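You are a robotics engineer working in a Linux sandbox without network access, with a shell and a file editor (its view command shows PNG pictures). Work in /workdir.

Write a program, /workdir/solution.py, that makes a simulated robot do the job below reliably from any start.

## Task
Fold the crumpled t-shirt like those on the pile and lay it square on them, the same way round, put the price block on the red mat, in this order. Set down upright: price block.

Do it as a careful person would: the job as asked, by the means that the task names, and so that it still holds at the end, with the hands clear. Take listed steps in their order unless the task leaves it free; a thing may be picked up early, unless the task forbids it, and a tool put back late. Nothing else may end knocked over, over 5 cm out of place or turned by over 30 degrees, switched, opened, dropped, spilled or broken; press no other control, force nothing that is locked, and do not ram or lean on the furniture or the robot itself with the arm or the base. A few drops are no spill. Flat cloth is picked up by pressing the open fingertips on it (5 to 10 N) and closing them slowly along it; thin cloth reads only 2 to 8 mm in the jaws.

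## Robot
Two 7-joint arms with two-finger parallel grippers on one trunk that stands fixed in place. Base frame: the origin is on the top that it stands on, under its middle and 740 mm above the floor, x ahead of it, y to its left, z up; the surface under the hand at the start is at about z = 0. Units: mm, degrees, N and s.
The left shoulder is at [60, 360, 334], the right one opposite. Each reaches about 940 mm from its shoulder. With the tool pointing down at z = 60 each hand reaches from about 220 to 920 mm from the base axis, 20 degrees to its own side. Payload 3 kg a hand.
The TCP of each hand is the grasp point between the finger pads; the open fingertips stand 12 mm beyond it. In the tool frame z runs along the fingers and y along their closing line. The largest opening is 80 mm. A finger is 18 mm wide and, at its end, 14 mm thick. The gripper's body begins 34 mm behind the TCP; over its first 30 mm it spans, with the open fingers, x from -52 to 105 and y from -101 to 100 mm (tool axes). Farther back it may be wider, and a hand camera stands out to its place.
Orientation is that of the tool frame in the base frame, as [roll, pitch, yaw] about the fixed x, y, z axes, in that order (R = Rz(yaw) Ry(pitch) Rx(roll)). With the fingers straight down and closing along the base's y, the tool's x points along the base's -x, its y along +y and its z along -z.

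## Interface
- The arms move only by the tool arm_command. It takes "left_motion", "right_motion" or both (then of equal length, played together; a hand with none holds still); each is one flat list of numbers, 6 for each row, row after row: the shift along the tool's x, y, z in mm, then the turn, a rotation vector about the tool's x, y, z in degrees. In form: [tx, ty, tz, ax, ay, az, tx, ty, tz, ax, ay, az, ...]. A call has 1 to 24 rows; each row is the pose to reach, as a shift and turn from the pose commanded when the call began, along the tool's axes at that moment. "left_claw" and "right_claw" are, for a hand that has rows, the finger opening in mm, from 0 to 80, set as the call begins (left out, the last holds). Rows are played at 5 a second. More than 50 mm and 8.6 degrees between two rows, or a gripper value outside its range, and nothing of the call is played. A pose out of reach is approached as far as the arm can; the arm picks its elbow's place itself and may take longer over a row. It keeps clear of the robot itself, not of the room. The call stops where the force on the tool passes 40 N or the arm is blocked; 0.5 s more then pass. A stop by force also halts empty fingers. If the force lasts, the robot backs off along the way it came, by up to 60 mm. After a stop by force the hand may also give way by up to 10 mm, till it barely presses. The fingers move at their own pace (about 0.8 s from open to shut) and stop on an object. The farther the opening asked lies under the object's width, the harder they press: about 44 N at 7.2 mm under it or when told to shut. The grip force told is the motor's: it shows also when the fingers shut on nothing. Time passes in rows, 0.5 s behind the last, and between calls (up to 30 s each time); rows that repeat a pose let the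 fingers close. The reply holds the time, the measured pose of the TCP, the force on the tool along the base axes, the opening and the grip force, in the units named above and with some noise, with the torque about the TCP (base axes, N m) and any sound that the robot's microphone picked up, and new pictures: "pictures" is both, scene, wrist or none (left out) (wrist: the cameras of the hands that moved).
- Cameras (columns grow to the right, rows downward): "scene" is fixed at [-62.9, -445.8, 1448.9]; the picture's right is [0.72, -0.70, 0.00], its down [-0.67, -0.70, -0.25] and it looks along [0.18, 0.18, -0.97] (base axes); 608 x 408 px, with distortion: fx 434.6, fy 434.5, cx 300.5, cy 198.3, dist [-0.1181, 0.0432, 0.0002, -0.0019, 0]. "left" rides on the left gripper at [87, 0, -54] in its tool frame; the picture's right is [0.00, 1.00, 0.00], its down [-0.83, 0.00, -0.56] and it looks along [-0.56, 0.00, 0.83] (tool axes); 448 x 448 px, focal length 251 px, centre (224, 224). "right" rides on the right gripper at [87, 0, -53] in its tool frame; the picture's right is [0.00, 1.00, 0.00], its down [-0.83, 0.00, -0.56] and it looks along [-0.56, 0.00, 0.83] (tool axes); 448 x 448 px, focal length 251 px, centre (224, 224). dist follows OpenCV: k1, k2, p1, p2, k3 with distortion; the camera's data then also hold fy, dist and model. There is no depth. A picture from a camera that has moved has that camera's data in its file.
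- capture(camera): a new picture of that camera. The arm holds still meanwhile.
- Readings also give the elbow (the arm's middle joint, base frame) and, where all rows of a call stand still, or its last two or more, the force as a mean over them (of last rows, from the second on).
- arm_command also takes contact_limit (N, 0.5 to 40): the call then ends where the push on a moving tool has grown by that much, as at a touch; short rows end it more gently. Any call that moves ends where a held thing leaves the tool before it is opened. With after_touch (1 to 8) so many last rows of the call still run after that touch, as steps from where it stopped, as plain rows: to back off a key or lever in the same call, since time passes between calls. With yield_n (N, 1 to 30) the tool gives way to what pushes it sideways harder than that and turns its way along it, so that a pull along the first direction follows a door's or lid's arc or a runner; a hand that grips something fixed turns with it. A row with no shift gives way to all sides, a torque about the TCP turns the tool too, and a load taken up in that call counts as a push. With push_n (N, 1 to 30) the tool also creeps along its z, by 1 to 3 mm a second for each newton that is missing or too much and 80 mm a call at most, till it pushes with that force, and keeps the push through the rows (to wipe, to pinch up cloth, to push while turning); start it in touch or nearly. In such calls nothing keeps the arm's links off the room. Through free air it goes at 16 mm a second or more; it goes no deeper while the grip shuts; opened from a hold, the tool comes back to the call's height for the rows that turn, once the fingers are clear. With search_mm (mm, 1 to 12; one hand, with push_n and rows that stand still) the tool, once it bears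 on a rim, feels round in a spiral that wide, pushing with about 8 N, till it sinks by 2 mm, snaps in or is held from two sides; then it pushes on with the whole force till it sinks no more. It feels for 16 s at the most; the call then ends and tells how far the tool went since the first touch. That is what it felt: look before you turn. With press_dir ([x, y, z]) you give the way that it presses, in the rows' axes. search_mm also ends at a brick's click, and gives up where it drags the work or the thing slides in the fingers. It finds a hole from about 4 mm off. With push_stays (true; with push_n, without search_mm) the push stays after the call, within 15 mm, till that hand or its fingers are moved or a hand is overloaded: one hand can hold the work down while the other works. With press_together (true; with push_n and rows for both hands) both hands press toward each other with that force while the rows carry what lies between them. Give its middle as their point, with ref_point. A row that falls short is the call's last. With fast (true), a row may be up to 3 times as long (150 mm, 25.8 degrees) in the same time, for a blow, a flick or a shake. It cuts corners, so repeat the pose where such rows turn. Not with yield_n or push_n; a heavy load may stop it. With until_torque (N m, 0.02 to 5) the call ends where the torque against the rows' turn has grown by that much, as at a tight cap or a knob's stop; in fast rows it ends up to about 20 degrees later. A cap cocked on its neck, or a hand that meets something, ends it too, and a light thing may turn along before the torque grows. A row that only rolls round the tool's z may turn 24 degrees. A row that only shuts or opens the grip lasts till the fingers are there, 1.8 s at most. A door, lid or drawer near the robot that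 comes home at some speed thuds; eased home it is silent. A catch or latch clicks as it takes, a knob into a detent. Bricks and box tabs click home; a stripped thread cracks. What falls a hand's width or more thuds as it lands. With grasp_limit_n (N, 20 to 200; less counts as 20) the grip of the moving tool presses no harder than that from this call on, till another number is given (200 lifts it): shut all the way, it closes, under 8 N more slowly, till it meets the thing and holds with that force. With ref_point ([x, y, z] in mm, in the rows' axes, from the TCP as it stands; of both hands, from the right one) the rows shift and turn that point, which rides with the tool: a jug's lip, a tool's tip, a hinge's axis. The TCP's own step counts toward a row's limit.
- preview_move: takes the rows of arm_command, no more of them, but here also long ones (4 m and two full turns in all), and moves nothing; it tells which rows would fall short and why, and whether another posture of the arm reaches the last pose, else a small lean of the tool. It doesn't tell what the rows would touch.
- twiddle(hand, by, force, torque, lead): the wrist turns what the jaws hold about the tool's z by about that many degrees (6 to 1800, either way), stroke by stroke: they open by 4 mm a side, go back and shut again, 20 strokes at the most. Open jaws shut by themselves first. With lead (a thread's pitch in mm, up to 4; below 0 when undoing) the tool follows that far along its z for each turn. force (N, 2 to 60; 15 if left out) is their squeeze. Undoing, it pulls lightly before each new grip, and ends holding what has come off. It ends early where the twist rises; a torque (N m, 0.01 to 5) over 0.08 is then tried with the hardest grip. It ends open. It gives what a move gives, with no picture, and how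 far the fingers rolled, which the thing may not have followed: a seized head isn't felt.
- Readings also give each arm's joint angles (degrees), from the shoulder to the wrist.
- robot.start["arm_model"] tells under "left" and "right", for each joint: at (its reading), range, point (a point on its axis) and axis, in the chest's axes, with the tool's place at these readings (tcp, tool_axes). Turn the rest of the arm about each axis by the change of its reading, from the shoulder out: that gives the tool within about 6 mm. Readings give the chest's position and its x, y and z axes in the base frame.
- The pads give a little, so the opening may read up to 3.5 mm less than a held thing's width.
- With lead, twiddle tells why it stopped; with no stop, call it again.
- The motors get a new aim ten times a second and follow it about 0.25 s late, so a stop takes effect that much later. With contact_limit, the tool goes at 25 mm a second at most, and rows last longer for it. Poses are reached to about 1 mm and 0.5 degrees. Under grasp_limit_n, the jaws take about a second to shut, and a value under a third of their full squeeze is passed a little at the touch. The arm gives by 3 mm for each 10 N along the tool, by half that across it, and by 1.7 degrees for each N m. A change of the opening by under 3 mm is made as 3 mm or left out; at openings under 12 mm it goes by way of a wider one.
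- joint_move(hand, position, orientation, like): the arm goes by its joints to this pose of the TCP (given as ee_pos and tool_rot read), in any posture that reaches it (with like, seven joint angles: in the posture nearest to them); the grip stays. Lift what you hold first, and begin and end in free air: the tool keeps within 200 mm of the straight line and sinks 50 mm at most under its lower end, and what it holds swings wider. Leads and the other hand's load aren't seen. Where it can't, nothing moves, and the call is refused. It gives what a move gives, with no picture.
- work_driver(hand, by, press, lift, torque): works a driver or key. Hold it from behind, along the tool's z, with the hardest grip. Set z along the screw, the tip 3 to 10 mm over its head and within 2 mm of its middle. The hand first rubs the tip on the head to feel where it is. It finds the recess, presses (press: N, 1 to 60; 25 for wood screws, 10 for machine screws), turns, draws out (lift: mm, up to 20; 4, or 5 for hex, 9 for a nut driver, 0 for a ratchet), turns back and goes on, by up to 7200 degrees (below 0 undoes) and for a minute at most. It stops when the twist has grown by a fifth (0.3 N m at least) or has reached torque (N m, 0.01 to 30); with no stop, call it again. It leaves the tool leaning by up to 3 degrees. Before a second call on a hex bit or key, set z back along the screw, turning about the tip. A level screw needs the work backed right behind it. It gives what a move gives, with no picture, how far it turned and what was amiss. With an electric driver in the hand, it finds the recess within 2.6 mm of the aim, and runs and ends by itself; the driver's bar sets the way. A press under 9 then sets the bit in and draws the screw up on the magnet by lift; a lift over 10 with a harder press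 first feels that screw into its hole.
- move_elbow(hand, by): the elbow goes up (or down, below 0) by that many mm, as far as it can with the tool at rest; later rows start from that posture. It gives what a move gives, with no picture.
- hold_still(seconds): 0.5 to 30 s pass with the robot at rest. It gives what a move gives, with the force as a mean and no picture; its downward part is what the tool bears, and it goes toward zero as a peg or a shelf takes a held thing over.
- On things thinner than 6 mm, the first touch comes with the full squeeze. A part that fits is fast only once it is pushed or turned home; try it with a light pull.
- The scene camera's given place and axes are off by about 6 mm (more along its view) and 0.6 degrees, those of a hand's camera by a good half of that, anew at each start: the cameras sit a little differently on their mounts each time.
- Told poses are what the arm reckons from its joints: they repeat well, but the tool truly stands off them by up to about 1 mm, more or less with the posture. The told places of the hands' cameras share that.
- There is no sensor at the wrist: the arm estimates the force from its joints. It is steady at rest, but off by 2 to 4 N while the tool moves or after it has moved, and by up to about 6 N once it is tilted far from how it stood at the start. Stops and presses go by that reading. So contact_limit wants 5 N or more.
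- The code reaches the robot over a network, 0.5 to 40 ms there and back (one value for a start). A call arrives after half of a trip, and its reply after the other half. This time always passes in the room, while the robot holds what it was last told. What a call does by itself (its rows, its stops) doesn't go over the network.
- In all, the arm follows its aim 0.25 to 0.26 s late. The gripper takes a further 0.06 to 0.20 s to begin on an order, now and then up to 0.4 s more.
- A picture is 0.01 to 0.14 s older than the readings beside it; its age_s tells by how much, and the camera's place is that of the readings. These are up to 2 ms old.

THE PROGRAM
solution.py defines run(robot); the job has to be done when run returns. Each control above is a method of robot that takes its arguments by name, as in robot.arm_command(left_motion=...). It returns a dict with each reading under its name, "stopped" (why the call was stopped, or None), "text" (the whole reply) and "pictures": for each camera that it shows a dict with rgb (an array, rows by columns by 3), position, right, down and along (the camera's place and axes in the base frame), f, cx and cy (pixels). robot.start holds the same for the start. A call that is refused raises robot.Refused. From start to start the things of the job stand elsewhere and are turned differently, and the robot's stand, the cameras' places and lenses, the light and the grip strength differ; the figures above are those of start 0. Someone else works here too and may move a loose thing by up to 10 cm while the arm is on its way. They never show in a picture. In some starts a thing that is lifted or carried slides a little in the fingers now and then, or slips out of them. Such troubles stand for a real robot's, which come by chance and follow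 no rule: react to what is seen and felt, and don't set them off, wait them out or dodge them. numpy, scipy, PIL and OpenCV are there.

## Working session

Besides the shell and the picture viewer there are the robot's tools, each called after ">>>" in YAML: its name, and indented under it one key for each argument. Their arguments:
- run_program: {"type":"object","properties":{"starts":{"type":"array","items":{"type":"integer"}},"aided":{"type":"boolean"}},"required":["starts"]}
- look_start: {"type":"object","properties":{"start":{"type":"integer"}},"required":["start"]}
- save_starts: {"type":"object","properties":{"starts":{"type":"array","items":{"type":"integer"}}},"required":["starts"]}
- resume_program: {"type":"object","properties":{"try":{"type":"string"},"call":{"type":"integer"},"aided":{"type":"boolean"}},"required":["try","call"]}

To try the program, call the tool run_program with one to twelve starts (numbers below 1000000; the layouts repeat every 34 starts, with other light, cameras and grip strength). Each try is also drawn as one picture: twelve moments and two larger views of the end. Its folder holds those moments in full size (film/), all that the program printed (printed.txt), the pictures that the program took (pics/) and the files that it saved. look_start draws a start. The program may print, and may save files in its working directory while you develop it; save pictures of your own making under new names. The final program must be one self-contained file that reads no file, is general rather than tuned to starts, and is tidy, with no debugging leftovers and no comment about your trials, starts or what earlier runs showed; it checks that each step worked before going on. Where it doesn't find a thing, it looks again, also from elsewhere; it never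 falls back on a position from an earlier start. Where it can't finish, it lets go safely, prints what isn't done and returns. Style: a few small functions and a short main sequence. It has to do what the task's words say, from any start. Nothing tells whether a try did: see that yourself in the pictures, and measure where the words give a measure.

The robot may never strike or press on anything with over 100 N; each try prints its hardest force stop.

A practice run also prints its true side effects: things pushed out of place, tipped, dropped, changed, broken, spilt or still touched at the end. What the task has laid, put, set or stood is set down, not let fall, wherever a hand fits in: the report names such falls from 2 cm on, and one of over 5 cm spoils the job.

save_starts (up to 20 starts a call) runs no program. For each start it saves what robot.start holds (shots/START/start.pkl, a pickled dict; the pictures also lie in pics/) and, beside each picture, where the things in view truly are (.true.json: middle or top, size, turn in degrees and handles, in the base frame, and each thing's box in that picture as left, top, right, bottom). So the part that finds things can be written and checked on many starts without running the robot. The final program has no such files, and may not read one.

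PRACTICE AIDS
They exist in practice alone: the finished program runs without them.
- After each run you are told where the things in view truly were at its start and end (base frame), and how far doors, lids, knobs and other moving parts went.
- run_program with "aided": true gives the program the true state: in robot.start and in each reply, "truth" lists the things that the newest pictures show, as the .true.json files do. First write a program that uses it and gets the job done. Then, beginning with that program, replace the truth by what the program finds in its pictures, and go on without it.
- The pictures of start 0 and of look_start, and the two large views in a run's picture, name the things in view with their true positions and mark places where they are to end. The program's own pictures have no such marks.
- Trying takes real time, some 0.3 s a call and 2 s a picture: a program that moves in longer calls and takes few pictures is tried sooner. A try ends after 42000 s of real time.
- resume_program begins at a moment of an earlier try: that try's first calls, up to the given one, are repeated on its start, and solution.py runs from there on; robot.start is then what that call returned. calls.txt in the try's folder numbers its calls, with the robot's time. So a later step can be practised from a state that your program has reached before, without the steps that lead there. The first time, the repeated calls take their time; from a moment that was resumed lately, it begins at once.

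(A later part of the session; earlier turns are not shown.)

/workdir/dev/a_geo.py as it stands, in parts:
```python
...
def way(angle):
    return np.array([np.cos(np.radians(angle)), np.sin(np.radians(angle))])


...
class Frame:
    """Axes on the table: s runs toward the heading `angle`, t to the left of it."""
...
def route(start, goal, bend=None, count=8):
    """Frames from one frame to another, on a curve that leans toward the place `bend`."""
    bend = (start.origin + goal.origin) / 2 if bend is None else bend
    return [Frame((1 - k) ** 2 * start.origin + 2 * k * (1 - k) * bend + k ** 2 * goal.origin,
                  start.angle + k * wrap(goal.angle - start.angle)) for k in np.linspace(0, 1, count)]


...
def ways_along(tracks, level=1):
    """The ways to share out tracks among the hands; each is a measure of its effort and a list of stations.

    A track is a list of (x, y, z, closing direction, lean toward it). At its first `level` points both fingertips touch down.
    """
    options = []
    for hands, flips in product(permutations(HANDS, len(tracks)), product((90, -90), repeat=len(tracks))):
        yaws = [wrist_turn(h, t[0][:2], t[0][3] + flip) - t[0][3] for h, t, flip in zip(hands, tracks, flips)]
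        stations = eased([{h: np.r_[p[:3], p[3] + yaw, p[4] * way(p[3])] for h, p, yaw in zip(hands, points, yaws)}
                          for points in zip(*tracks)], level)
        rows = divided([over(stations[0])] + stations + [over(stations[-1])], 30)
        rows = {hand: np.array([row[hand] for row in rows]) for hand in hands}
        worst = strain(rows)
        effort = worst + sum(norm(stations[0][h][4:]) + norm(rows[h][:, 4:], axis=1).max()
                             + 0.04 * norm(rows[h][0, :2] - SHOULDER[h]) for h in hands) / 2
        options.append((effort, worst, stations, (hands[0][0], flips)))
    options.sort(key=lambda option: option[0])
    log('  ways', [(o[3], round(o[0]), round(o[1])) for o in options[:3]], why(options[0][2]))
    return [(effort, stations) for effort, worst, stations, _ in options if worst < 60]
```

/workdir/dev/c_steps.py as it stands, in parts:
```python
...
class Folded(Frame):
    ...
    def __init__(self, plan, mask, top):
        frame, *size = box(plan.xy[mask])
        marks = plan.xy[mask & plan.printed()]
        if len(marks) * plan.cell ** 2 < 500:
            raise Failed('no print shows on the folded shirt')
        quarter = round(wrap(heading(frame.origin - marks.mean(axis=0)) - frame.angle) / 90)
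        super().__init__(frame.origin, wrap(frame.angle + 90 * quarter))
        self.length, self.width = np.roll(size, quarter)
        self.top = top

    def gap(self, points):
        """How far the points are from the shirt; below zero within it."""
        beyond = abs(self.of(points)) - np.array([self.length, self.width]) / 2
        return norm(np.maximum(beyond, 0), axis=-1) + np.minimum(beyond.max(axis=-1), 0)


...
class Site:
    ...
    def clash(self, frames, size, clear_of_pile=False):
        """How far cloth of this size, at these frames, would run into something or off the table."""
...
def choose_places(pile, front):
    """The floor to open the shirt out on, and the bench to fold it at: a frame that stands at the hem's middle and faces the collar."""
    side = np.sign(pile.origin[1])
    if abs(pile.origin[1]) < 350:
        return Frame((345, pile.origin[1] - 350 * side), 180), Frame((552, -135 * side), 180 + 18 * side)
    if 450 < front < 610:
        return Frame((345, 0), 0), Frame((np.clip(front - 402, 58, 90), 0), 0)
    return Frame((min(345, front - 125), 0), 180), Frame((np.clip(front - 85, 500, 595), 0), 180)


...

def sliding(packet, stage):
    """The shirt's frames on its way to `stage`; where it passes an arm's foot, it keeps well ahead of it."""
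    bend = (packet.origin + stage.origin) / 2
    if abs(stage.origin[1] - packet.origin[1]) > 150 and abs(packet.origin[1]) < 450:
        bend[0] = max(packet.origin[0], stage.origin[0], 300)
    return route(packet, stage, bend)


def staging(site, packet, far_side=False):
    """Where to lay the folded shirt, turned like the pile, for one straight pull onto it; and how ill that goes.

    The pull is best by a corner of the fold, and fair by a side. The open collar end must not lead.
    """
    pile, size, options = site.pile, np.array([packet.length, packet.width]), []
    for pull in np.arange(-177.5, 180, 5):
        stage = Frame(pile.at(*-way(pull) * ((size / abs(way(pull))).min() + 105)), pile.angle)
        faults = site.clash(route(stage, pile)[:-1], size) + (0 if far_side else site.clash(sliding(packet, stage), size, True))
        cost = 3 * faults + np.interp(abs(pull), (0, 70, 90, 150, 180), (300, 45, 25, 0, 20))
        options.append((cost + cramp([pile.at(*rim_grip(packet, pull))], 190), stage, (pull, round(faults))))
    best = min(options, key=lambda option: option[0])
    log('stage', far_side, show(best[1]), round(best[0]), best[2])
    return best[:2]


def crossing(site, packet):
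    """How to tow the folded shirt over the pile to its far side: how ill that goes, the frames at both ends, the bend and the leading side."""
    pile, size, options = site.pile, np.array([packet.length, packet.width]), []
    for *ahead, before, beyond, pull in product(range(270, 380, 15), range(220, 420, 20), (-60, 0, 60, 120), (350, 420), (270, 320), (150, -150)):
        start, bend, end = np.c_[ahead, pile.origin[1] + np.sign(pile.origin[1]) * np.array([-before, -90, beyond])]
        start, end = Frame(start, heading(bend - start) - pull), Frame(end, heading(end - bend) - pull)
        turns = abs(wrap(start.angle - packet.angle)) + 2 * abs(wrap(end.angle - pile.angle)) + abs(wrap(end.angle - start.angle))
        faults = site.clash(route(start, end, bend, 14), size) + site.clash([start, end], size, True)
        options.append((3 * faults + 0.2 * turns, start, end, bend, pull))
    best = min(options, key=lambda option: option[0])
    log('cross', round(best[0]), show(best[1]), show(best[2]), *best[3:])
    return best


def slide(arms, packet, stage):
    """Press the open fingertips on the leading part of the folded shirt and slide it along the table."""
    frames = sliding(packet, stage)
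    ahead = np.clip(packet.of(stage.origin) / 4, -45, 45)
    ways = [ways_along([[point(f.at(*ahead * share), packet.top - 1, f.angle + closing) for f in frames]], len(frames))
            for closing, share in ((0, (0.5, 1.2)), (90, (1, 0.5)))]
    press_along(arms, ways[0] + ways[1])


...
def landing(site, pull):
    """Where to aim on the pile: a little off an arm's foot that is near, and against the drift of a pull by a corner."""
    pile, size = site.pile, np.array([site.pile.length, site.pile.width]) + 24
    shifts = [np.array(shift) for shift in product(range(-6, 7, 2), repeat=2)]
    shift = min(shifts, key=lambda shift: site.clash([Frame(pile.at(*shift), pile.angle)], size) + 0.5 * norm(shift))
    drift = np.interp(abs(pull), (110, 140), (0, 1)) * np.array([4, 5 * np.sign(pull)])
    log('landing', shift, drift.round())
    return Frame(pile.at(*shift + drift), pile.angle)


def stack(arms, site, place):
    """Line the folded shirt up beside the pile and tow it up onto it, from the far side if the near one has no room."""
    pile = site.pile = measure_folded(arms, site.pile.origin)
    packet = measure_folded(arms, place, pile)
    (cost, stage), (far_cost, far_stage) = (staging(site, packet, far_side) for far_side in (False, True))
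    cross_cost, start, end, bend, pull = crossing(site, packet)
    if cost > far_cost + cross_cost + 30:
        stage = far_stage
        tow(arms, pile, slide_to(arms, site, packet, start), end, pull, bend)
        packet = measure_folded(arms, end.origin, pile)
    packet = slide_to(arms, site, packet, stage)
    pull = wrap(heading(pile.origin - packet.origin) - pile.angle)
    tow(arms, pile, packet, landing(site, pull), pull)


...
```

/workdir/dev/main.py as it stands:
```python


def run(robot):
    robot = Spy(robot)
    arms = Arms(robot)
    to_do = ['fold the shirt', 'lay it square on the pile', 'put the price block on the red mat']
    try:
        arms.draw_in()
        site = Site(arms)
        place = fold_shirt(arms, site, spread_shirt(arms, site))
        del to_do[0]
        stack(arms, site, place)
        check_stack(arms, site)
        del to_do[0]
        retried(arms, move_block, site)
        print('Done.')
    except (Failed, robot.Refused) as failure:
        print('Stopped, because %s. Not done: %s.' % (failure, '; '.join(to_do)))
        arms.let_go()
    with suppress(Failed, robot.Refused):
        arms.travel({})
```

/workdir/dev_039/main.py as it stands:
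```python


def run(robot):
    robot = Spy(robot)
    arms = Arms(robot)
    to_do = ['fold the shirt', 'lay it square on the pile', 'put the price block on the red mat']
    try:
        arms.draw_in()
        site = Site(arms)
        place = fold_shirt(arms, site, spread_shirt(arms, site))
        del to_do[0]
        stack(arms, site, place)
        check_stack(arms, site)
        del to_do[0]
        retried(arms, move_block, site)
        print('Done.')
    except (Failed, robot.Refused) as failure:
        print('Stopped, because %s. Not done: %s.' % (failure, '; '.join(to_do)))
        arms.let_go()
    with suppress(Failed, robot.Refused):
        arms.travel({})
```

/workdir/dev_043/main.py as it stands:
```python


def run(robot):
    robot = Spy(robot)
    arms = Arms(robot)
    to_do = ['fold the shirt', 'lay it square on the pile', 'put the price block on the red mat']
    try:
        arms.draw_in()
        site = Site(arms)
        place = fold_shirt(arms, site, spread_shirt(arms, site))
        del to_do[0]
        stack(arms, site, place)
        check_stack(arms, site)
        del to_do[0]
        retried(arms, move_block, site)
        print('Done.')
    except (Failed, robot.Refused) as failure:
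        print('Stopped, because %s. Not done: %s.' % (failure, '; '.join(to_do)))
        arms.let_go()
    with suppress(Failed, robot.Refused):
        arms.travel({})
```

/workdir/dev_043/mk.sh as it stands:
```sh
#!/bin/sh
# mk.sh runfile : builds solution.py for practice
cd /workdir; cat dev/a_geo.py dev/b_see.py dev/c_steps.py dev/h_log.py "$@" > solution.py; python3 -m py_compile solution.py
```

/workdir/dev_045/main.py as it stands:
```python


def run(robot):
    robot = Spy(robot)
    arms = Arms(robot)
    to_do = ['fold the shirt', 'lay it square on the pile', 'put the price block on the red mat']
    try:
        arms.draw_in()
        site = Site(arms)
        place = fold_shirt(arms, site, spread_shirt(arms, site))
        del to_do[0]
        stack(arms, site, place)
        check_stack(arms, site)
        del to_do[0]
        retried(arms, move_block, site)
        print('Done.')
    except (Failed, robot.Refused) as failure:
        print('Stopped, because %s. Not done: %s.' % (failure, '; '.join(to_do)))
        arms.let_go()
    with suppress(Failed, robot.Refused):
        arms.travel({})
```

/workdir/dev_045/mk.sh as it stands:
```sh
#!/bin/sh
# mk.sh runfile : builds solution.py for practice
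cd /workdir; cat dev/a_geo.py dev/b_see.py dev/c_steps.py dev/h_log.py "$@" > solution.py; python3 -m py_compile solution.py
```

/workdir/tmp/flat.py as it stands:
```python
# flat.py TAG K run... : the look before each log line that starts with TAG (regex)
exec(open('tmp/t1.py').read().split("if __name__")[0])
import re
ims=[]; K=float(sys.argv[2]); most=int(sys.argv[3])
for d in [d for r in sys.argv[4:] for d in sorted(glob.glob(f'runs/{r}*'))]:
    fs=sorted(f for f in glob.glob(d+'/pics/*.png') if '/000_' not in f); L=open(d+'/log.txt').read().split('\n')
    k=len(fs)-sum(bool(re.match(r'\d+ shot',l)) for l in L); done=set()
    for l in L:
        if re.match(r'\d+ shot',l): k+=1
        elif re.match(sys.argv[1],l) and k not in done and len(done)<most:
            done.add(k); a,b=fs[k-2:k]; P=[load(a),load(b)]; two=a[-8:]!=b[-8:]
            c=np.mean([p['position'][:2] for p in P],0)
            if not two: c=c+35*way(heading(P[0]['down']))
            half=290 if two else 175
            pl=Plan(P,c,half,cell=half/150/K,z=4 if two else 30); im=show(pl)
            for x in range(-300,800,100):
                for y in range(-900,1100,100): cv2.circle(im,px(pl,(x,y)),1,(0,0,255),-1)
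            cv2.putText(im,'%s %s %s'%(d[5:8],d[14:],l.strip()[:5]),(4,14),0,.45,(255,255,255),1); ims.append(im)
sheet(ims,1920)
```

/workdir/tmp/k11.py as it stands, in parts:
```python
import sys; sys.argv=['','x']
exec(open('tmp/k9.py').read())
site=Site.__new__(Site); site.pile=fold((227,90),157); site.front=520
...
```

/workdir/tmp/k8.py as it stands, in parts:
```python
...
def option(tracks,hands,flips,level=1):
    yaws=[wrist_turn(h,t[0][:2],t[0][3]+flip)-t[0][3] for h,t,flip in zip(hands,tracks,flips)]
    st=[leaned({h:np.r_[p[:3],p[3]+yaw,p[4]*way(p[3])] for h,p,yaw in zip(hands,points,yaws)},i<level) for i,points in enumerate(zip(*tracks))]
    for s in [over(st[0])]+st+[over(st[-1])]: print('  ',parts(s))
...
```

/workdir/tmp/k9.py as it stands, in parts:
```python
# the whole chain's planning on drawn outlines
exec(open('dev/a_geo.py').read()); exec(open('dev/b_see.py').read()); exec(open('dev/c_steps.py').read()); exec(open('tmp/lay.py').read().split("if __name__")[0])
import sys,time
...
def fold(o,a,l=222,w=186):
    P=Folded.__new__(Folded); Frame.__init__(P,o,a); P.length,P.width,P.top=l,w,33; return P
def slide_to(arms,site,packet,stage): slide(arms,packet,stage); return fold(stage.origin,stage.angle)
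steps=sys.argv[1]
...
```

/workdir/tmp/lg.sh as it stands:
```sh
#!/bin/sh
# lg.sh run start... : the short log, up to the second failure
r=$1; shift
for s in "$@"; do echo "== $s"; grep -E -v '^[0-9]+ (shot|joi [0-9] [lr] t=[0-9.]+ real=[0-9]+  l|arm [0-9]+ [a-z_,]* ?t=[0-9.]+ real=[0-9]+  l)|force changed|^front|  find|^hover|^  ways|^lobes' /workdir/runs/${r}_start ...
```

```bash
cd /workdir; python3 - <<'E'
p='dev/c_steps.py'; s=open(p).read()
def rep(a,b):
    global s
    assert s.count(a)==1,(s.count(a),a); s=s.replace(a,b)
rep("Frame((552, -135 * side), 180 + 18 * side)","Frame((552, pile.origin[1] - 225 * side), 180 + 18 * side)")
i=s.index('def sliding('); j=s.index('def staging(')
s=s[:i]+'''def sliding(site, packet, stage):
    """How much the folded shirt runs into on its clearest way along the table to `stage`, and its frames on that way."""
    options = []
    for aside in product((0, -130, 130), repeat=2):
        frames = route(packet, stage, (packet.origin + stage.origin) / 2 + aside)
        options.append((site.clash(frames[1:], packet.size, True) + 0.01 * norm(aside), frames))
    return min(options, key=lambda option: option[0])


'''+s[j:]
rep("site.clash(sliding(packet, stage), size, True))","sliding(site, packet, stage)[0])")
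rep('''def slide(arms, packet, stage):''','''def slide(arms, site, packet, stage):''')
rep("    frames = sliding(packet, stage)\n","    frames = sliding(site, packet, stage)[1]\n")
rep("        slide(arms, packet, stage)\n","        slide(arms, site, packet, stage)\n")
rep("self.length, self.width = np.roll(size, quarter)","self.length, self.width = self.size = np.roll(size, quarter)")
s=s.replace("np.array([self.length, self.width])","self.size").replace("np.array([packet.length, packet.width])","packet.size").replace("np.array([site.pile.length, site.pile.width])","site.pile.size")
rep('''    cross_cost, start, end, bend, pull = crossing(site, packet)
    if cost > far_cost + cross_cost + 30:
        stage = far_stage
''','''    if cost > far_cost + 65 and abs(pile.origin[1]) > 350:
        stage = far_stage
        start, end, bend, pull = crossing(site, packet)
''')
rep("*best[3:])\n    return best\n","*best[3:])\n    return best[1:]\n")
rep("its far side: how ill that goes, the frames at both ends, the bend and the leading side.","its far side: the frames at both ends, the bend between them and the leading side.")
open(p,'w').write(s)
p='dev/a_geo.py'; s=open(p).read()
rep("if worst < 60]","if worst < 70]")
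open(p,'w').write(s)
s=open('tmp/k9.py').read()
rep("P.length,P.width,P.top=l,w,33;","P.length,P.width,P.top=l,w,33; P.size=np.array([l,w]);")
rep("slide(arms,packet,stage); return","slide(arms,site,packet,stage); return")
open('tmp/k9.py','w').write(s)
E
python3 tmp/k9.py fslht 9 10 23 2>&1 | cut -c1-400;  time python3 tmp/k9.py t 5 21 32 33 0 1 3 4 8 13 14 15 16 18 22 29 30 2>&1 | sed 's/stage True[^|]*|//' | cut -c1-200
```

```text
9 flat e/w 75 22 
9 side1  grip 42 -139 -86 |  grip 326 -173 -86 | e/w 28 1 
9 side2  grip 114.75173609436649 137 86 |  grip 326 173 86 | e/w 129 64 row 3/21 [('l:j4', 48), ('r:j4', 36), ('arms.f1', 21)] [[491, -318, 21, -162, 13, 4], [301, -417, 21, 18, 3, 1]]
9 line place [351, -200] 198 186 [396, -200] 258 33 | e/w 52 8 | e/w 87 15 
9 half strip [440, 7] 258 188 0.991 436.0 418 38 78 | strip [440, 7] 258 188 0.991 436.0 419 38 -78 | e/w 81 19 
9 tow stage False [176, -201] 158 43 ((-77.5), 2) | stage True [278, 381] 158 25 ((102.5), 2) | e/w 12 0 | e/w 13 1 | landing [0 0] [ 0. -0.] | draw -77 [ 26. -61.] 51 | e/w 36 6 
10 flat e/w 91 31 row 31/59 [('l:pole.cam', 20), ('r:j2', 19), ('l:pole.f1', 10)] [[159, -374, 430, 108, -23, 37], [70, -100, 430, -72, -6, -24]]
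10 side1  grip 42 -139 -86 |  grip 326 -173 -86 | e/w 26 1 
10 side2  grip 111.75173609436649 137 86 |  grip 326 173 86 | e/w 50 10 
10 line place [350, -160] 198 162 [320, -210] 132 30 | e/w 36 6 | e/w 27 1 
10 half strip [461, -369] 132 188 0.989 436.0 418 38 78 | strip [461, -369] 132 188 0.989 436.0 419 38 -78 | e/w 80 19 
10 tow stage False [167, -149] 170 22 ((-97.5), 0) | stage True [167, -149] 170 22 ((-97.5), 0) | e/w 14 0 | e/w 14 0 | landing [0 0] [ 0. -0.] | draw -98 [ 4. -61.] 50 | e/w 26 10 
23 flat e/w 90 31 row 31/59 [('r:j2', 21), ('l:pole.cam', 20), ('l:pole.f1', 8)] [[159, -364, 430, 108, -24, 36], [70, -90, 430, -72, -6, -21]]
23 side1  grip 42 -139 -86 |  grip 326 -173 -86 | e/w 25 1 
23 side2  grip 111.75173609436649 137 86 |  grip 326 173 86 | e/w 42 2 
23 line place [350, -150] 198 157 [365, -125] 246 28 | e/w 43 5 | e/w 72 10 
23 half strip [453, 69] 246 188 0.989 436.0 417 38 78 | strip [453, 69] 246 188 0.989 436.0 419 38 -78 | e/w 70 12 
23 tow stage False [176, -153] 160 43 ((-77.5), 2) | stage True [303, 418] 160 24 ((92.5), 0) | e/w 10 0 | e/w 10 0 | landing [0 0] [ 0. -0.] | draw -77 [ 26. -61.] 51 | e/w 26 9 
5 tow stage False [307, 349] -157 34 ((-82.5), 0) |  e/w 15 5 | e/w 12 1 | landing [0 0] [ 0. -0.] | draw -82 [ 20. -61.] 50 | e/w 52 9 
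21 tow stage False [331, 327] -174 54 ((-67.5), 0) |  e/w 11 3 | e/w 7 0 | landing [0 0] [ 0. -0.] | draw -68 [ 37. -61.] 53 | e/w 46 8 
32 tow stage False [283, 329] -158 24 ((-92.5), 0) |  e/w 16 5 | e/w 7 0 | landing [0 0] [ 0. -0.] | draw -92 [ 9. -61.] 50 | e/w 53 10 
33 tow stage False [320, 281] -159 28 ((-87.5), 0) |  e/w 11 3 | e/w 7 0 | landing [-6 0] [ 0. -0.] | draw -88 [ 15. -61.] 50 | e/w 50 9 
0 tow stage False [526, -223] 3 7 ((-132.5), 0) |  e/w 11 0 | e/w 11 0 | landing [0 0] [ 3. -4.] | draw -132 [-34. -61.] 61 | e/w 25 5 
1 tow stage False [436, -165] 34 1 ((-147.5), 0) |  e/w 11 0 | e/w 11 0 | landing [0 0] [ 4. -5.] | draw -148 [-71. -61.] 66 | e/w 26 6 
3 tow stage False [515, -280] -18 16 ((-112.5), 0) |  e/w 11 0 | e/w 11 0 | landing [0 0] [ 0. -0.] | draw -112 [-12. -61.] 53 | e/w 22 4 
4 tow stage False [464, -314] 22 1 ((-147.5), 0) |  e/w 11 0 | e/w 11 0 | landing [0 0] [ 4. -5.] | draw -148 [-71. -61.] 66 | e/w 20 4 
8 tow stage False [503, -266] 20 1 ((-147.5), 0) |  e/w 11 0 | e/w 11 0 | landing [0 0] [ 4. -5.] | draw -148 [-71. -61.] 66 | e/w 21 5 
13 tow stage False [506, -227] 29 1 ((-147.5), 0) |  e/w 11 0 | e/w 11 0 | landing [0 0] [ 4. -5.] | draw -148 [-71. -61.] 66 | e/w 18 2 
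14 tow stage False [518, -296] -16 18 ((-107.5), 0) |  e/w 11 0 | e/w 11 0 | landing [0 0] [ 0. -0.] | draw -108 [ -7. -61.] 52 | e/w 16 0 
15 tow stage False [519, -215] 13 3 ((-142.5), 0) |  e/w 11 0 | e/w 11 0 | landing [0 0] [ 4. -5.] | draw -142 [-54. -61.] 71 | e/w 26 5 
16 tow stage False [524, -313] -2 5 ((-137.5), 0) |  e/w 11 0 | e/w 11 0 | landing [0 0] [ 4. -5.] | draw -138 [-43. -61.] 65 | e/w 25 5 
18 tow stage False [493, -447] -32 11 ((-122.5), 0) |  e/w 11 0 | e/w 11 0 | landing [0 0] [ 2. -2.] | draw -122 [-21. -61.] 56 | e/w 25 5 
22 tow stage False [507, -296] -33 18 ((-107.5), 0) |  e/w 11 0 | e/w 11 0 | landing [0 0] [ 0. -0.] | draw -108 [ -7. -61.] 52 | e/w 31 6 
29 tow stage False [502, -241] 21 1 ((-147.5), 0) |  e/w 11 0 | e/w 11 0 | landing [0 0] [ 4. -5.] | draw -148 [-71. -61.] 66 | e/w 23 5 
30 tow stage False [518, -266] 8 5 ((-137.5), 0) |  e/w 11 0 | e/w 11 0 | landing [0 0] [ 4. -5.] | draw -138 [-43. -61.] 65 | e/w 21 4 
real	0m27.933s
user	0m42.719s
sys	0m0.467s
```

```bash
cd /workdir; sh dev/mk.sh dev/main.py
```

```text
(no output)
```

>>> run_program:
  starts: [44,43,61,41,36,51,35,49,40,55]
  aided: true

```text
start 44: the program ran to its end; ended at 379 s after 214 calls; force stops 1, the hardest at 66 N; side effects: none; picture: runs/046_start44/film.png
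truly, at the start (base frame, mm): yellow t-shirt middle [282.0, -309.0, 28.0], its own corners (two of the hem, then the upper outer ends) [[341.0, -338.0, 2.0], [328.0, -247.0, 2.0], [303.0, -215.0, 1.0], [310.0, -398.0, 1.0]], the middle of its top edge [188.0, -271.0, 2.0], 21% lying open; price block middle [416.0, 347.0, 17.0], turned -55.0 degrees; red mat top [425.0, 225.0, 3.0], turned 90.0 degrees; folded yellow t-shirt middle [250.0, 130.0, 31.0], turned 79.0 degrees; folded yellow t-shirt middle [240.0, 132.0, 10.0], turned 76.0 degrees
truly, at the end (base frame, mm): yellow t-shirt middle [198.0, -226.0, 21.0], its own corners (two of the hem, then the upper outer ends) [[186.0, -72.0, 21.0], [229.0, -361.0, 29.0], [204.0, -386.0, 2.0], [191.0, -49.0, 1.0]], the middle of its top edge [192.0, -252.0, 1.0], 24% lying open; price block middle [416.0, 347.0, 17.0], turned -55.0 degrees; red mat top [425.0, 225.0, 3.0], turned 90.0 degrees
Stopped, because the step "lay flat" does not come out right. Not done: fold the shirt; lay it square on the pile; put the price block on the red mat.

start 43: the program ran to its end; ended at 279 s after 133 calls; force stops 3, the hardest at 68 N; side effects: none; picture: runs/046_start43/film.png
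truly, at the start (base frame, mm): yellow t-shirt middle [288.0, -385.0, 28.0], its own corners (two of the hem, then the upper outer ends) [[343.0, -421.0, 2.0], [342.0, -329.0, 2.0], [321.0, -294.0, 1.0], [306.0, -477.0, 1.0]], the middle of its top edge [199.0, -336.0, 2.0], 21% lying open; price block middle [453.0, 296.0, 17.0], turned 5.0 degrees; red mat top [425.0, 125.0, 3.0], turned 90.0 degrees
truly, at the end (base frame, mm): yellow t-shirt middle [415.0, -163.0, 1.0], its own corners (two of the hem, then the upper outer ends) [[196.0, -79.0, 2.0], [280.0, -373.0, 2.0], [532.0, -304.0, -102.0], [415.0, 17.0, 13.0]], the middle of its top edge [450.0, -136.0, 2.0], 69% lying open; price block middle [453.0, 296.0, 17.0], turned 5.0 degrees; red mat top [425.0, 125.0, 3.0], turned 90.0 degrees
Stopped, because the step "lay flat" does not come out right. Not done: fold the shirt; lay it square on the pile; put the price block on the red mat.

start 61: the program ran to its end; ended at 339 s after 151 calls; force stops 0; side effects: none; picture: runs/046_start61/film.png
truly, at the start (base frame, mm): yellow t-shirt middle [168.0, 60.0, 28.0], its own corners (two of the hem, then the upper outer ends) [[224.0, 27.0, 2.0], [218.0, 119.0, 2.0], [195.0, 152.0, 1.0], [190.0, -31.0, 1.0]], the middle of its top edge [76.0, 104.0, 2.0], 21% lying open; price block middle [345.0, 818.0, 17.0], turned -127.0 degrees; red mat top [325.0, 575.0, 3.0], turned 90.0 degrees; folded yellow t-shirt middle [127.0, 640.0, 31.0], turned 101.0 degrees; folded yellow t-shirt middle [116.0, 628.0, 10.0], turned 99.0 degrees
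truly, at the end (base frame, mm): yellow t-shirt middle [261.0, -29.0, 2.0], its own corners (two of the hem, then the upper outer ends) [[437.0, 124.0, 3.0], [435.0, -155.0, -67.0], [183.0, -229.0, 1.0], [152.0, 28.0, 21.0]], the middle of its top edge [71.0, -10.0, 2.0], 64% lying open; price block middle [345.0, 818.0, 17.0], turned -127.0 degrees
Stopped, because the step "fold side" does not come out right. Not done: fold the shirt; lay it square on the pile; put the price block on the red mat.

start 41: the program ran to its end; ended at 382 s after 191 calls; force stops 0; side effects: none; picture: runs/046_start41/film.png
truly, at the start (base frame, mm): yellow t-shirt middle [161.0, 88.0, 28.0], its own corners (two of the hem, then the upper outer ends) [[226.0, 78.0, 2.0], [187.0, 161.0, 2.0], [154.0, 184.0, 1.0], [215.0, 12.0, 1.0]], the middle of its top edge [60.0, 97.0, 2.0], 20% lying open; price block middle [374.0, 684.0, 17.0], turned -89.0 degrees; red mat top [375.0, 575.0, 3.0], turned 90.0 degrees; folded yellow t-shirt middle [145.0, 568.0, 31.0], turned 72.0 degrees; folded yellow t-shirt middle [136.0, 566.0, 10.0], turned 70.0 degrees
truly, at the end (base frame, mm): yellow t-shirt middle [133.0, 532.0, 50.0], its own corners (two of the hem, then the upper outer ends) [[24.0, 523.0, 49.0], [41.0, 591.0, 51.0], [129.0, 519.0, 53.0], [123.0, 544.0, 51.0]], the middle of its top edge [25.0, 532.0, 53.0], 26% lying open; price block middle [376.0, 576.0, 20.0], turned -88.0 degrees; red mat top [375.0, 575.0, 3.0], turned 90.0 degrees
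Done.

start 36: the program ran to its end; ended at 347 s after 165 calls; force stops 0; side effects: none; picture: runs/046_start36/film.png
truly, at the start (base frame, mm): yellow t-shirt middle [143.0, 95.0, 28.0], its own corners (two of the hem, then the upper outer ends) [[208.0, 103.0, 2.0], [148.0, 172.0, 2.0], [109.0, 186.0, 1.0], [215.0, 36.0, 1.0]], the middle of its top edge [43.0, 75.0, 2.0], 21% lying open; price block middle [381.0, 768.0, 17.0], turned 27.0 degrees; red mat top [375.0, 575.0, 3.0], turned 90.0 degrees
truly, at the end (base frame, mm): yellow t-shirt middle [-122.0, 890.0, 11.0], its own corners (two of the hem, then the upper outer ends) [[-212.0, 875.0, 9.0], [-204.0, 956.0, 10.0], [-147.0, 831.0, 16.0], [-170.0, 870.0, 7.0]], the middle of its top edge [-223.0, 929.0, 4.0], 28% lying open
Stopped, because the arms cannot reach there. Not done: lay it square on the pile; put the price block on the red mat.

start 51: the program ran to its end; ended at 380 s after 190 calls; force stops 0; side effects: none; picture: runs/046_start51/film.png
truly, at the start (base frame, mm): yellow t-shirt middle [267.0, 122.0, 28.0], its own corners (two of the hem, then the upper outer ends) [[332.0, 115.0, 2.0], [288.0, 196.0, 2.0], [253.0, 217.0, 1.0], [324.0, 48.0, 1.0]], the middle of its top edge [165.0, 124.0, 2.0], 20% lying open; price block middle [326.0, 787.0, 17.0], turned 147.0 degrees; red mat top [375.0, 575.0, 3.0], turned 90.0 degrees; folded yellow t-shirt middle [177.0, 593.0, 31.0], turned 58.0 degrees; folded yellow t-shirt middle [168.0, 590.0, 10.0], turned 55.0 degrees
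truly, at the end (base frame, mm): yellow t-shirt middle [156.0, 558.0, 51.0], its own corners (two of the hem, then the upper outer ends) [[43.0, 556.0, 48.0], [84.0, 633.0, 50.0], [157.0, 615.0, 50.0], [183.0, 486.0, 52.0]], the middle of its top edge [49.0, 585.0, 51.0], 26% lying open; price block middle [374.0, 575.0, 20.0], turned 90.0 degrees; red mat top [375.0, 575.0, 3.0], turned 90.0 degrees
Done.

start 35: the program ran to its end; ended at 305 s after 171 calls; force stops 0; side effects: none; picture: runs/046_start35/film.png
truly, at the start (base frame, mm): yellow t-shirt middle [180.0, -62.0, 28.0], its own corners (two of the hem, then the upper outer ends) [[119.0, -39.0, 2.0], [141.0, -129.0, 2.0], [169.0, -158.0, 1.0], [143.0, 23.0, 1.0]], the middle of its top edge [278.0, -90.0, 2.0], 20% lying open; price block middle [25.0, -738.0, 17.0], turned -172.0 degrees; red mat top [25.0, -575.0, 3.0], turned -90.0 degrees; folded yellow t-shirt middle [289.0, -500.0, 31.0], turned -56.0 degrees
truly, at the end (base frame, mm): yellow t-shirt middle [279.0, -518.0, 54.0], its own corners (two of the hem, then the upper outer ends) [[337.0, -426.0, 51.0], [358.0, -488.0, 53.0], [335.0, -564.0, 57.0], [215.0, -480.0, 51.0]], the middle of its top edge [372.0, -452.0, 43.0], 28% lying open; price block middle [24.0, -575.0, 20.0], turned -90.0 degrees; red mat top [25.0, -575.0, 3.0], turned -90.0 degrees
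Done.

start 49: the program ran to its end; ended at 314 s after 171 calls; force stops 0; side effects: none; picture: runs/046_start49/film.png
truly, at the start (base frame, mm): yellow t-shirt middle [206.0, -46.0, 28.0], its own corners (two of the hem, then the upper outer ends) [[142.0, -32.0, 2.0], [177.0, -117.0, 2.0], [209.0, -142.0, 1.0], [156.0, 33.0, 1.0]], the middle of its top edge [307.0, -58.0, 2.0], 20% lying open; price block middle [-17.0, -713.0, 17.0], turned -150.0 degrees; red mat top [25.0, -575.0, 3.0], turned -90.0 degrees; folded yellow t-shirt middle [274.0, -512.0, 31.0], turned -77.0 degrees; folded yellow t-shirt middle [284.0, -500.0, 10.0], turned -79.0 degrees
truly, at the end (base frame, mm): yellow t-shirt middle [251.0, -516.0, 55.0], its own corners (two of the hem, then the upper outer ends) [[334.0, -456.0, 52.0], [345.0, -519.0, 52.0], [260.0, -612.0, 48.0], [263.0, -464.0, 68.0]], the middle of its top edge [361.0, -493.0, 43.0], 26% lying open; price block middle [25.0, -574.0, 20.0], turned -91.0 degrees; red mat top [25.0, -575.0, 3.0], turned -90.0 degrees
Done.

start 40: the program ran to its end; ended at 281 s after 151 calls; force stops 0; side effects: shop shirt is still touched; picture: runs/046_start40/film.png
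truly, at the start (base frame, mm): yellow t-shirt middle [210.0, -62.0, 28.0], its own corners (two of the hem, then the upper outer ends) [[150.0, -35.0, 2.0], [165.0, -126.0, 2.0], [191.0, -157.0, 1.0], [179.0, 26.0, 1.0]], the middle of its top edge [305.0, -98.0, 2.0], 21% lying open; price block middle [93.0, -698.0, 17.0], turned -29.0 degrees; red mat top [25.0, -575.0, 3.0], turned -90.0 degrees; folded yellow t-shirt middle [248.0, -493.0, 31.0], turned -85.0 degrees
truly, at the end (base frame, mm): yellow t-shirt middle [230.0, -500.0, 54.0], its own corners (two of the hem, then the upper outer ends) [[321.0, -451.0, 52.0], [306.0, -514.0, 49.0], [251.0, -575.0, 52.0], [209.0, -419.0, 49.0]], the middle of its top edge [342.0, -494.0, 43.0], 27% lying open; price block middle [26.0, -587.0, 20.0], turned -90.0 degrees; red mat top [25.0, -575.0, 3.0], turned -90.0 degrees
Done.

start 55: the program ran to its end; ended at 309 s after 154 calls; force stops 0; side effects: none; picture: runs/046_start55/film.png
truly, at the start (base frame, mm): yellow t-shirt middle [286.0, -9.0, 28.0], its own corners (two of the hem, then the upper outer ends) [[351.0, -22.0, 2.0], [314.0, 63.0, 2.0], [282.0, 87.0, 1.0], [337.0, -87.0, 1.0]], the middle of its top edge [185.0, 2.0, 2.0], 20% lying open; price block middle [392.0, 667.0, 17.0], turned -30.0 degrees; red mat top [425.0, 525.0, 3.0], turned 90.0 degrees; folded yellow t-shirt middle [185.0, 596.0, 31.0], turned 96.0 degrees; folded yellow t-shirt middle [173.0, 588.0, 10.0], turned 93.0 degrees
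truly, at the end (base frame, mm): yellow t-shirt middle [188.0, 499.0, 37.0], its own corners (two of the hem, then the upper outer ends) [[205.0, 341.0, 10.0], [149.0, 455.0, 7.0], [132.0, 548.0, 49.0], [226.0, 384.0, 10.0]], the middle of its top edge [81.0, 577.0, 43.0], 31% lying open; price block middle [392.0, 667.0, 17.0], turned -30.0 degrees; red mat top [425.0, 525.0, 3.0], turned 90.0 degrees
Stopped, because the shirt does not lie square on the pile. Not done: lay it square on the pile; put the price block on the red mat.
```

```bash
cd /workdir; python3 tmp/fin.py 046
```

```text
(no output)
```

View /workdir/tmp/v.jpg

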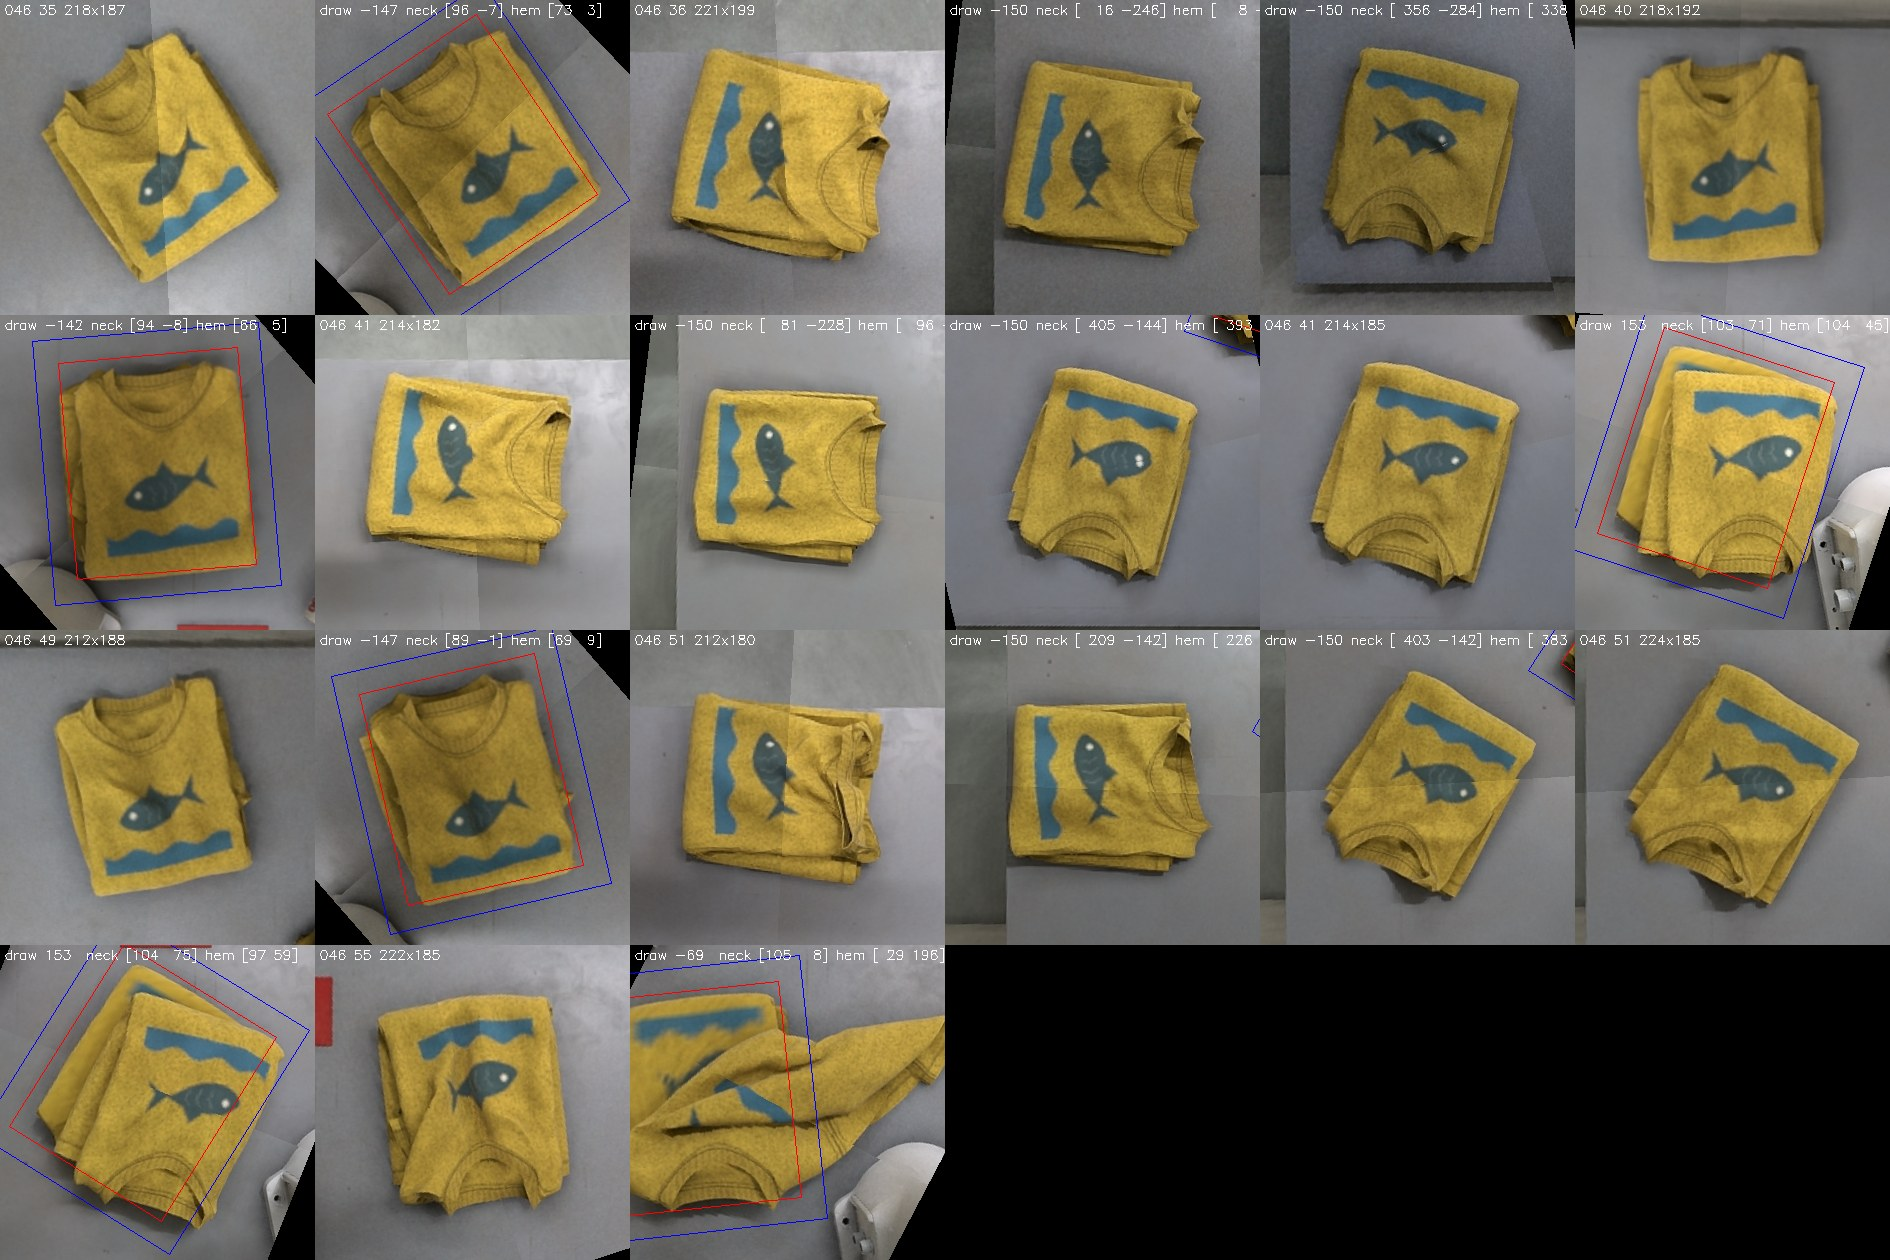

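```bash
cd /workdir; for s in 41 51 36 55; do echo == $s; awk '/^stage False/{p=1} p' runs/046_start$s/log.txt | grep -E '^(folded|cross|draw|landing|FAILED|truepile)|preview|REFUSED|STOP' | cut -c1-260|head -12; done; for s in 41 55; do tac runs/046_start$s/log.txt | awk '{print} /^draw/{exit}' | tac | grep -E ' arm |ways' | head -6 | sed -E 's/ real=[0-9]+//;s/ r\(330.*//' | cut -c1-190; done
```

```text
== 41
cross 40 [345. 217.] 262.0 [120. 887.] 256.3 [240.        476.8560791] -150
folded [343. 218.] -98.7 214x182 top 26
draw -150 [-75. -58.] 55
folded [135. 909.] -94.8 220x187 top 22
folded [-98. 810.] 163.7 214x185 top 24
landing [0 0] [4. 5.]
draw 153 [-75.  51.] 54
folded [130. 551.] 165.1 233x209 top 62
== 51
cross 47 [375. 172.] 262.2 [ 60. 912.] 263.7 [240.         502.23876953] -150
folded [375. 171.] -97.0 212x180 top 26
draw -150 [-74. -57.] 55
folded [ 64. 925.] -90.0 234x184 top 22
folded [  0. 884.] 150.5 224x185 top 26
landing [0 0] [4. 5.]
draw 153 [-80.  53.] 54
folded [156. 578.] 149.7 235x211 top 63
== 36
cross 37 [345. 224.] 258.1 [120. 894.] 258.9 [260.         484.17077637] -150
folded [351. 222.] -102.5 221x199 top 22
draw -150 [-78. -60.] 55
folded [128. 913.] -97.6 228x199 top 20
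folded [-130.  895.] 168.4 223x194 top 24
landing [0 0] [3. 4.]
draw 133 [-39.  65.] 62
160 preview left hand would fall short: row 9, 10, 11 (row 9: the arm would meet the robot's body; short by 24.0 mm and 1.0 degrees; another posture of the arm reaches the last pose)
162 preview left hand would fall short: row 9, 10, 11 (row 9: the arm would meet the robot's body; short by 12.0 mm and 1.0 degrees; another posture of the arm reaches the last pose)
== 55
folded [323. 316.] -174.3 222x185 top 26
landing [0 0] [ 0. -0.]
draw -69 [ 36. -61.] 52
folded [181. 505.] -90.0 368x230 top 46
  ways [(('l', (-90,)), 42, 9), (('l', (90,)), 182, 120), (('r', (90,)), 681, 610)] 
158 arm 9  t=330.5  l(-21 721 20) F3 o53.9 j19,-7,153,-64
159 arm 5  t=332.0  l(-40 740 21) F4 o6.6 j20,-5,150,-59
160 arm 19  t=336.3  l(206 477 68) F4 o6.6 j4,46,166,-1
161 arm 7  t=338.6  l(222 463 96) F-1 o31.5 j-6,54,166,12
162 arm 5  t=340.2  l(222 464 177) F2 o79.8 j-26,47,163,19
  ways [(('l', (90,)), 48, 8), (('l', (-90,)), 74, 28), (('r', (90,)), 478, 427)] 
140 arm 9  t=288.0  l(270 397 23) F5 o52.1 j12,-8,164,27
141 arm 5  t=289.5  l(282 374 24) F15 o3.6 j12,-5,164,31
142 arm 18  t=293.7  l(134 667 68) F2 o3.4 j4,-40,164,-14
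143 arm 7  t=296.1  l(126 686 96) F2 o25.2 j-2,-43,163,-20
144 arm 5  t=297.6  l(127 686 177) F1 o79.9 j-22,-39,161,-29
```

```bash
cd /workdir; N=2 W=230 sh tmp/lg.sh 046 44 43 61 | grep -v 'hardest press' | cut -c1-210; python3 tmp/flat.py '^(hem|flat|  grip|NOT)' 1 6 046_start44 046_start43 046_start61
```

```text
== 44
trueblock (416.0, 347.0, 35.0)
truepile (250.0, 130.0, 169.0)
folded [249. 130.] 168.7 224x183 top 36
site 523.0 [ 286. -313.] [552. -95.] 198.0 [[420.0, 350.0]] 
21 joint_move REFUSED left [ 314. -305. 130.] [ 69. 42. -0. 87. -0. 51. -188.] noway
22 joint_move REFUSED left [ 314. -305. 130.] [ 69. 42. -0. 87. -0. 51. -188.] noway
23 joint_move REFUSED left [ 314. -305. 130.] [ 69. 42. -0. 87. -0. 51. -188.] noway
24 joint_move REFUSED left [ 314. -305. 130.] [ 69. 42. -0. 87. -0. 51. -188.] noway
25 joint_move REFUSED left [ 314. -305. 130.] [ 69. 42. -0. 87. -0. 51. -188.] noway
26 joint_move REFUSED left [ 314. -305. 130.] [ 69. 42. -0. 87. -0. 51. -188.] noway
hem [ 440. -212.] 180.5 320 0.951
59 arm 19 t=114.1 STOP row 19 (right hand): the arm was blocked (forearm on something outside l(149 -95 435) F1 o2.2 j-31,21,137,28 r(233 -368 438) F1 o2.4 j-60,-24,149,12
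FAILED lay_flat an arm did not get there: stopped in row 19 (right hand): the arm was blocked (forearm on something outside); the commanded pose is now the measured one
62 arm 1 t=124.7 STOP row 1 (right hand): force passed its limit at 66 N (the readings are f l(149 -96 27) F10 o79.2 j28,17,132,117 r(223 -372 26) F-1 o36.5 j12,-44,173,42
flat [261. -77.] 236.5 202 0.59 311.0
NOT DONE lay_flat
70 joint_move REFUSED right [ 222. -372. 120.] [-47. 7. -0. 166. -0. 75. 36.] noway
73 joint_move REFUSED right [ 222. -372. 120.] [-47. 7. -0. 166. -0. 75. 36.] noway
75 joint_move REFUSED right [ 222. -372. 120.] [-47. 7. -0. 166. -0. 75. 36.] noway
77 joint_move REFUSED right [ 222. -372. 120.] [-47. 7. -0. 166. -0. 75. 36.] noway
78 joint_move REFUSED right [ 222. -372. 120.] [-47. 7. -0. 166. -0. 75. 36.] noway
80 joint_move REFUSED right [ 222. -372. 120.] [-47. 7. -0. 166. -0. 75. 36.] noway
82 joint_move REFUSED right [ 222. -372. 120.] [-47. 7. -0. 166. -0. 75. 36.] noway
83 joint_move REFUSED right [ 222. -372. 120.] [-47. 7. -0. 166. -0. 75. 36.] noway
86 joint_move REFUSED right [ 222. -372. 120.] [-47. 7. -0. 166. -0. 75. 36.] noway
88 joint_move REFUSED right [ 222. -372. 120.] [-47. 7. -0. 166. -0. 75. 36.] noway
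89 joint_move REFUSED right [ 222. -372. 120.] [-47. 7. -0. 166. -0. 75. 36.] noway
90 joint_move REFUSED right [ 222. -372. 120.] [-47. 7. -0. 166. -0. 75. 36.] noway
92 joint_move REFUSED right [ 222. -372. 120.] [ -45. 3. -0. 168. -0. 72. -141.] noway
93 joint_move REFUSED right [ 222. -372. 120.] [ -45. 3. -0. 168. -0. 72. -141.] noway
96 joint_move REFUSED right [ 222. -372. 120.] [ -45. 3. -0. 168. -0. 72. -141.] noway
98 joint_move REFUSED right [ 222. -372. 120.] [ -45. 3. -0. 168. -0. 72. -141.] noway
99 joint_move REFUSED right [ 222. -372. 120.] [ -45. 3. -0. 168. -0. 72. -141.] noway
100 joint_move REFUSED right [ 222. -372. 120.] [ -45. 3. -0. 168. -0. 72. -141.] noway
102 joint_move REFUSED right [ 222. -372. 120.] [ -45. 3. -0. 168. -0. 72. -141.] noway
103 joint_move REFUSED right [ 222. -372. 120.] [ -45. 3. -0. 168. -0. 72. -141.] noway
106 joint_move REFUSED right [ 222. -372. 120.] [ -45. 3. -0. 168. -0. 72. -141.] noway
108 joint_move REFUSED right [ 222. -372. 120.] [ -45. 3. -0. 168. -0. 72. -141.] noway
109 joint_move REFUSED right [ 222. -372. 120.] [ -45. 3. -0. 168. -0. 72. -141.] noway
110 joint_move REFUSED right [ 222. -372. 120.] [ -45. 3. -0. 168. -0. 72. -141.] noway
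FAILED lay_flat the arms cannot reach there
flat [259. -74.] 238.0 198 0.59 314.0
NOT DONE lay_flat
== 43
trueblock (453.0, 296.0, 95.0)
truepile (229.0, 92.0, 158.0)
folded [229. 88.] 157.1 224x183 top 34
site 517.0 [ 290. -389.] [ 552. -137.] 198.0 [[451.0, 292.0]] 
21 joint_move REFUSED left [ 318. -390. 130.] [ 71. 58. -0. 60. -0. 58. -192.] noway
22 joint_move REFUSED left [ 318. -390. 130.] [ 71. 58. -0. 60. -0. 58. -192.] noway
23 joint_move REFUSED left [ 318. -390. 130.] [ 71. 58. -0. 60. -0. 58. -192.] noway
24 joint_move REFUSED left [ 318. -390. 130.] [ 71. 58. -0. 60. -0. 58. -192.] noway
25 joint_move REFUSED left [ 318. -390. 130.] [ 71. 58. -0. 60. -0. 58. -192.] noway
26 joint_move REFUSED left [ 318. -390. 130.] [ 71. 58. -0. 60. -0. 58. -192.] noway
FAILED open_out the cuffs do not both show
hem [ 468. -287.] 168.5 233 0.861
NOT DONE open_out
FAILED open_out the cuffs do not both show
hem [ 467. -287.] 168.5 233 0.863
NOT DONE open_out
== 61
trueblock (345.0, 818.0, -37.0)
truepile (127.0, 640.0, -169.0)
folded [125. 641.] -168.2 229x187 top 30
site 419.0 [169. 58.] [500. 0.] 180.0 [[345.0, 821.0]] 
hem [412. 30.] 180.5 316 0.97
flat [426. -3.] 179.5 325 0.996 367.0
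 grip 107.921889179755 -137 -87
 grip 326 -176 -87
 grip 93.99121381542136 110 34
 grip 326 186 34
74 preview left row 1, 2 (row 1: meets the robot's body; short by 30.0 mm and 2.0 degrees; 
78 preview left row 1, 2 (row 1: meets the robot's body; short by 27.0 mm and 1.0 degrees; 
80 preview left row 1, 2 (row 1: meets the robot's body; short by 27.0 mm and 1.0 degrees; 
83 preview left row 1, 2 (row 1: meets the robot's body; short by 25.0 mm and 2.0 degrees; 
FAILED fold_side the arms cannot reach there
NOT DONE fold_side
 grip 93.99121381542136 110 34
 grip 320 189 34
94 preview left row 1, 2 (row 1: meets the robot's body; short by 29.0 mm and 1.0 degrees; 
97 preview left row 1, 2 (row 1: meets the robot's body; short by 25.0 mm and 1.0 degrees; 
99 preview left row 1, 2 (row 1: meets the robot's body; short by 26.0 mm and 1.0 degrees; 
102 preview left row 1, 2 (row 1: meets the robot's body; short by 22.0 mm and 2.0 degrees; 
FAILED fold_side the arms cannot reach there
NOT DONE fold_side
```

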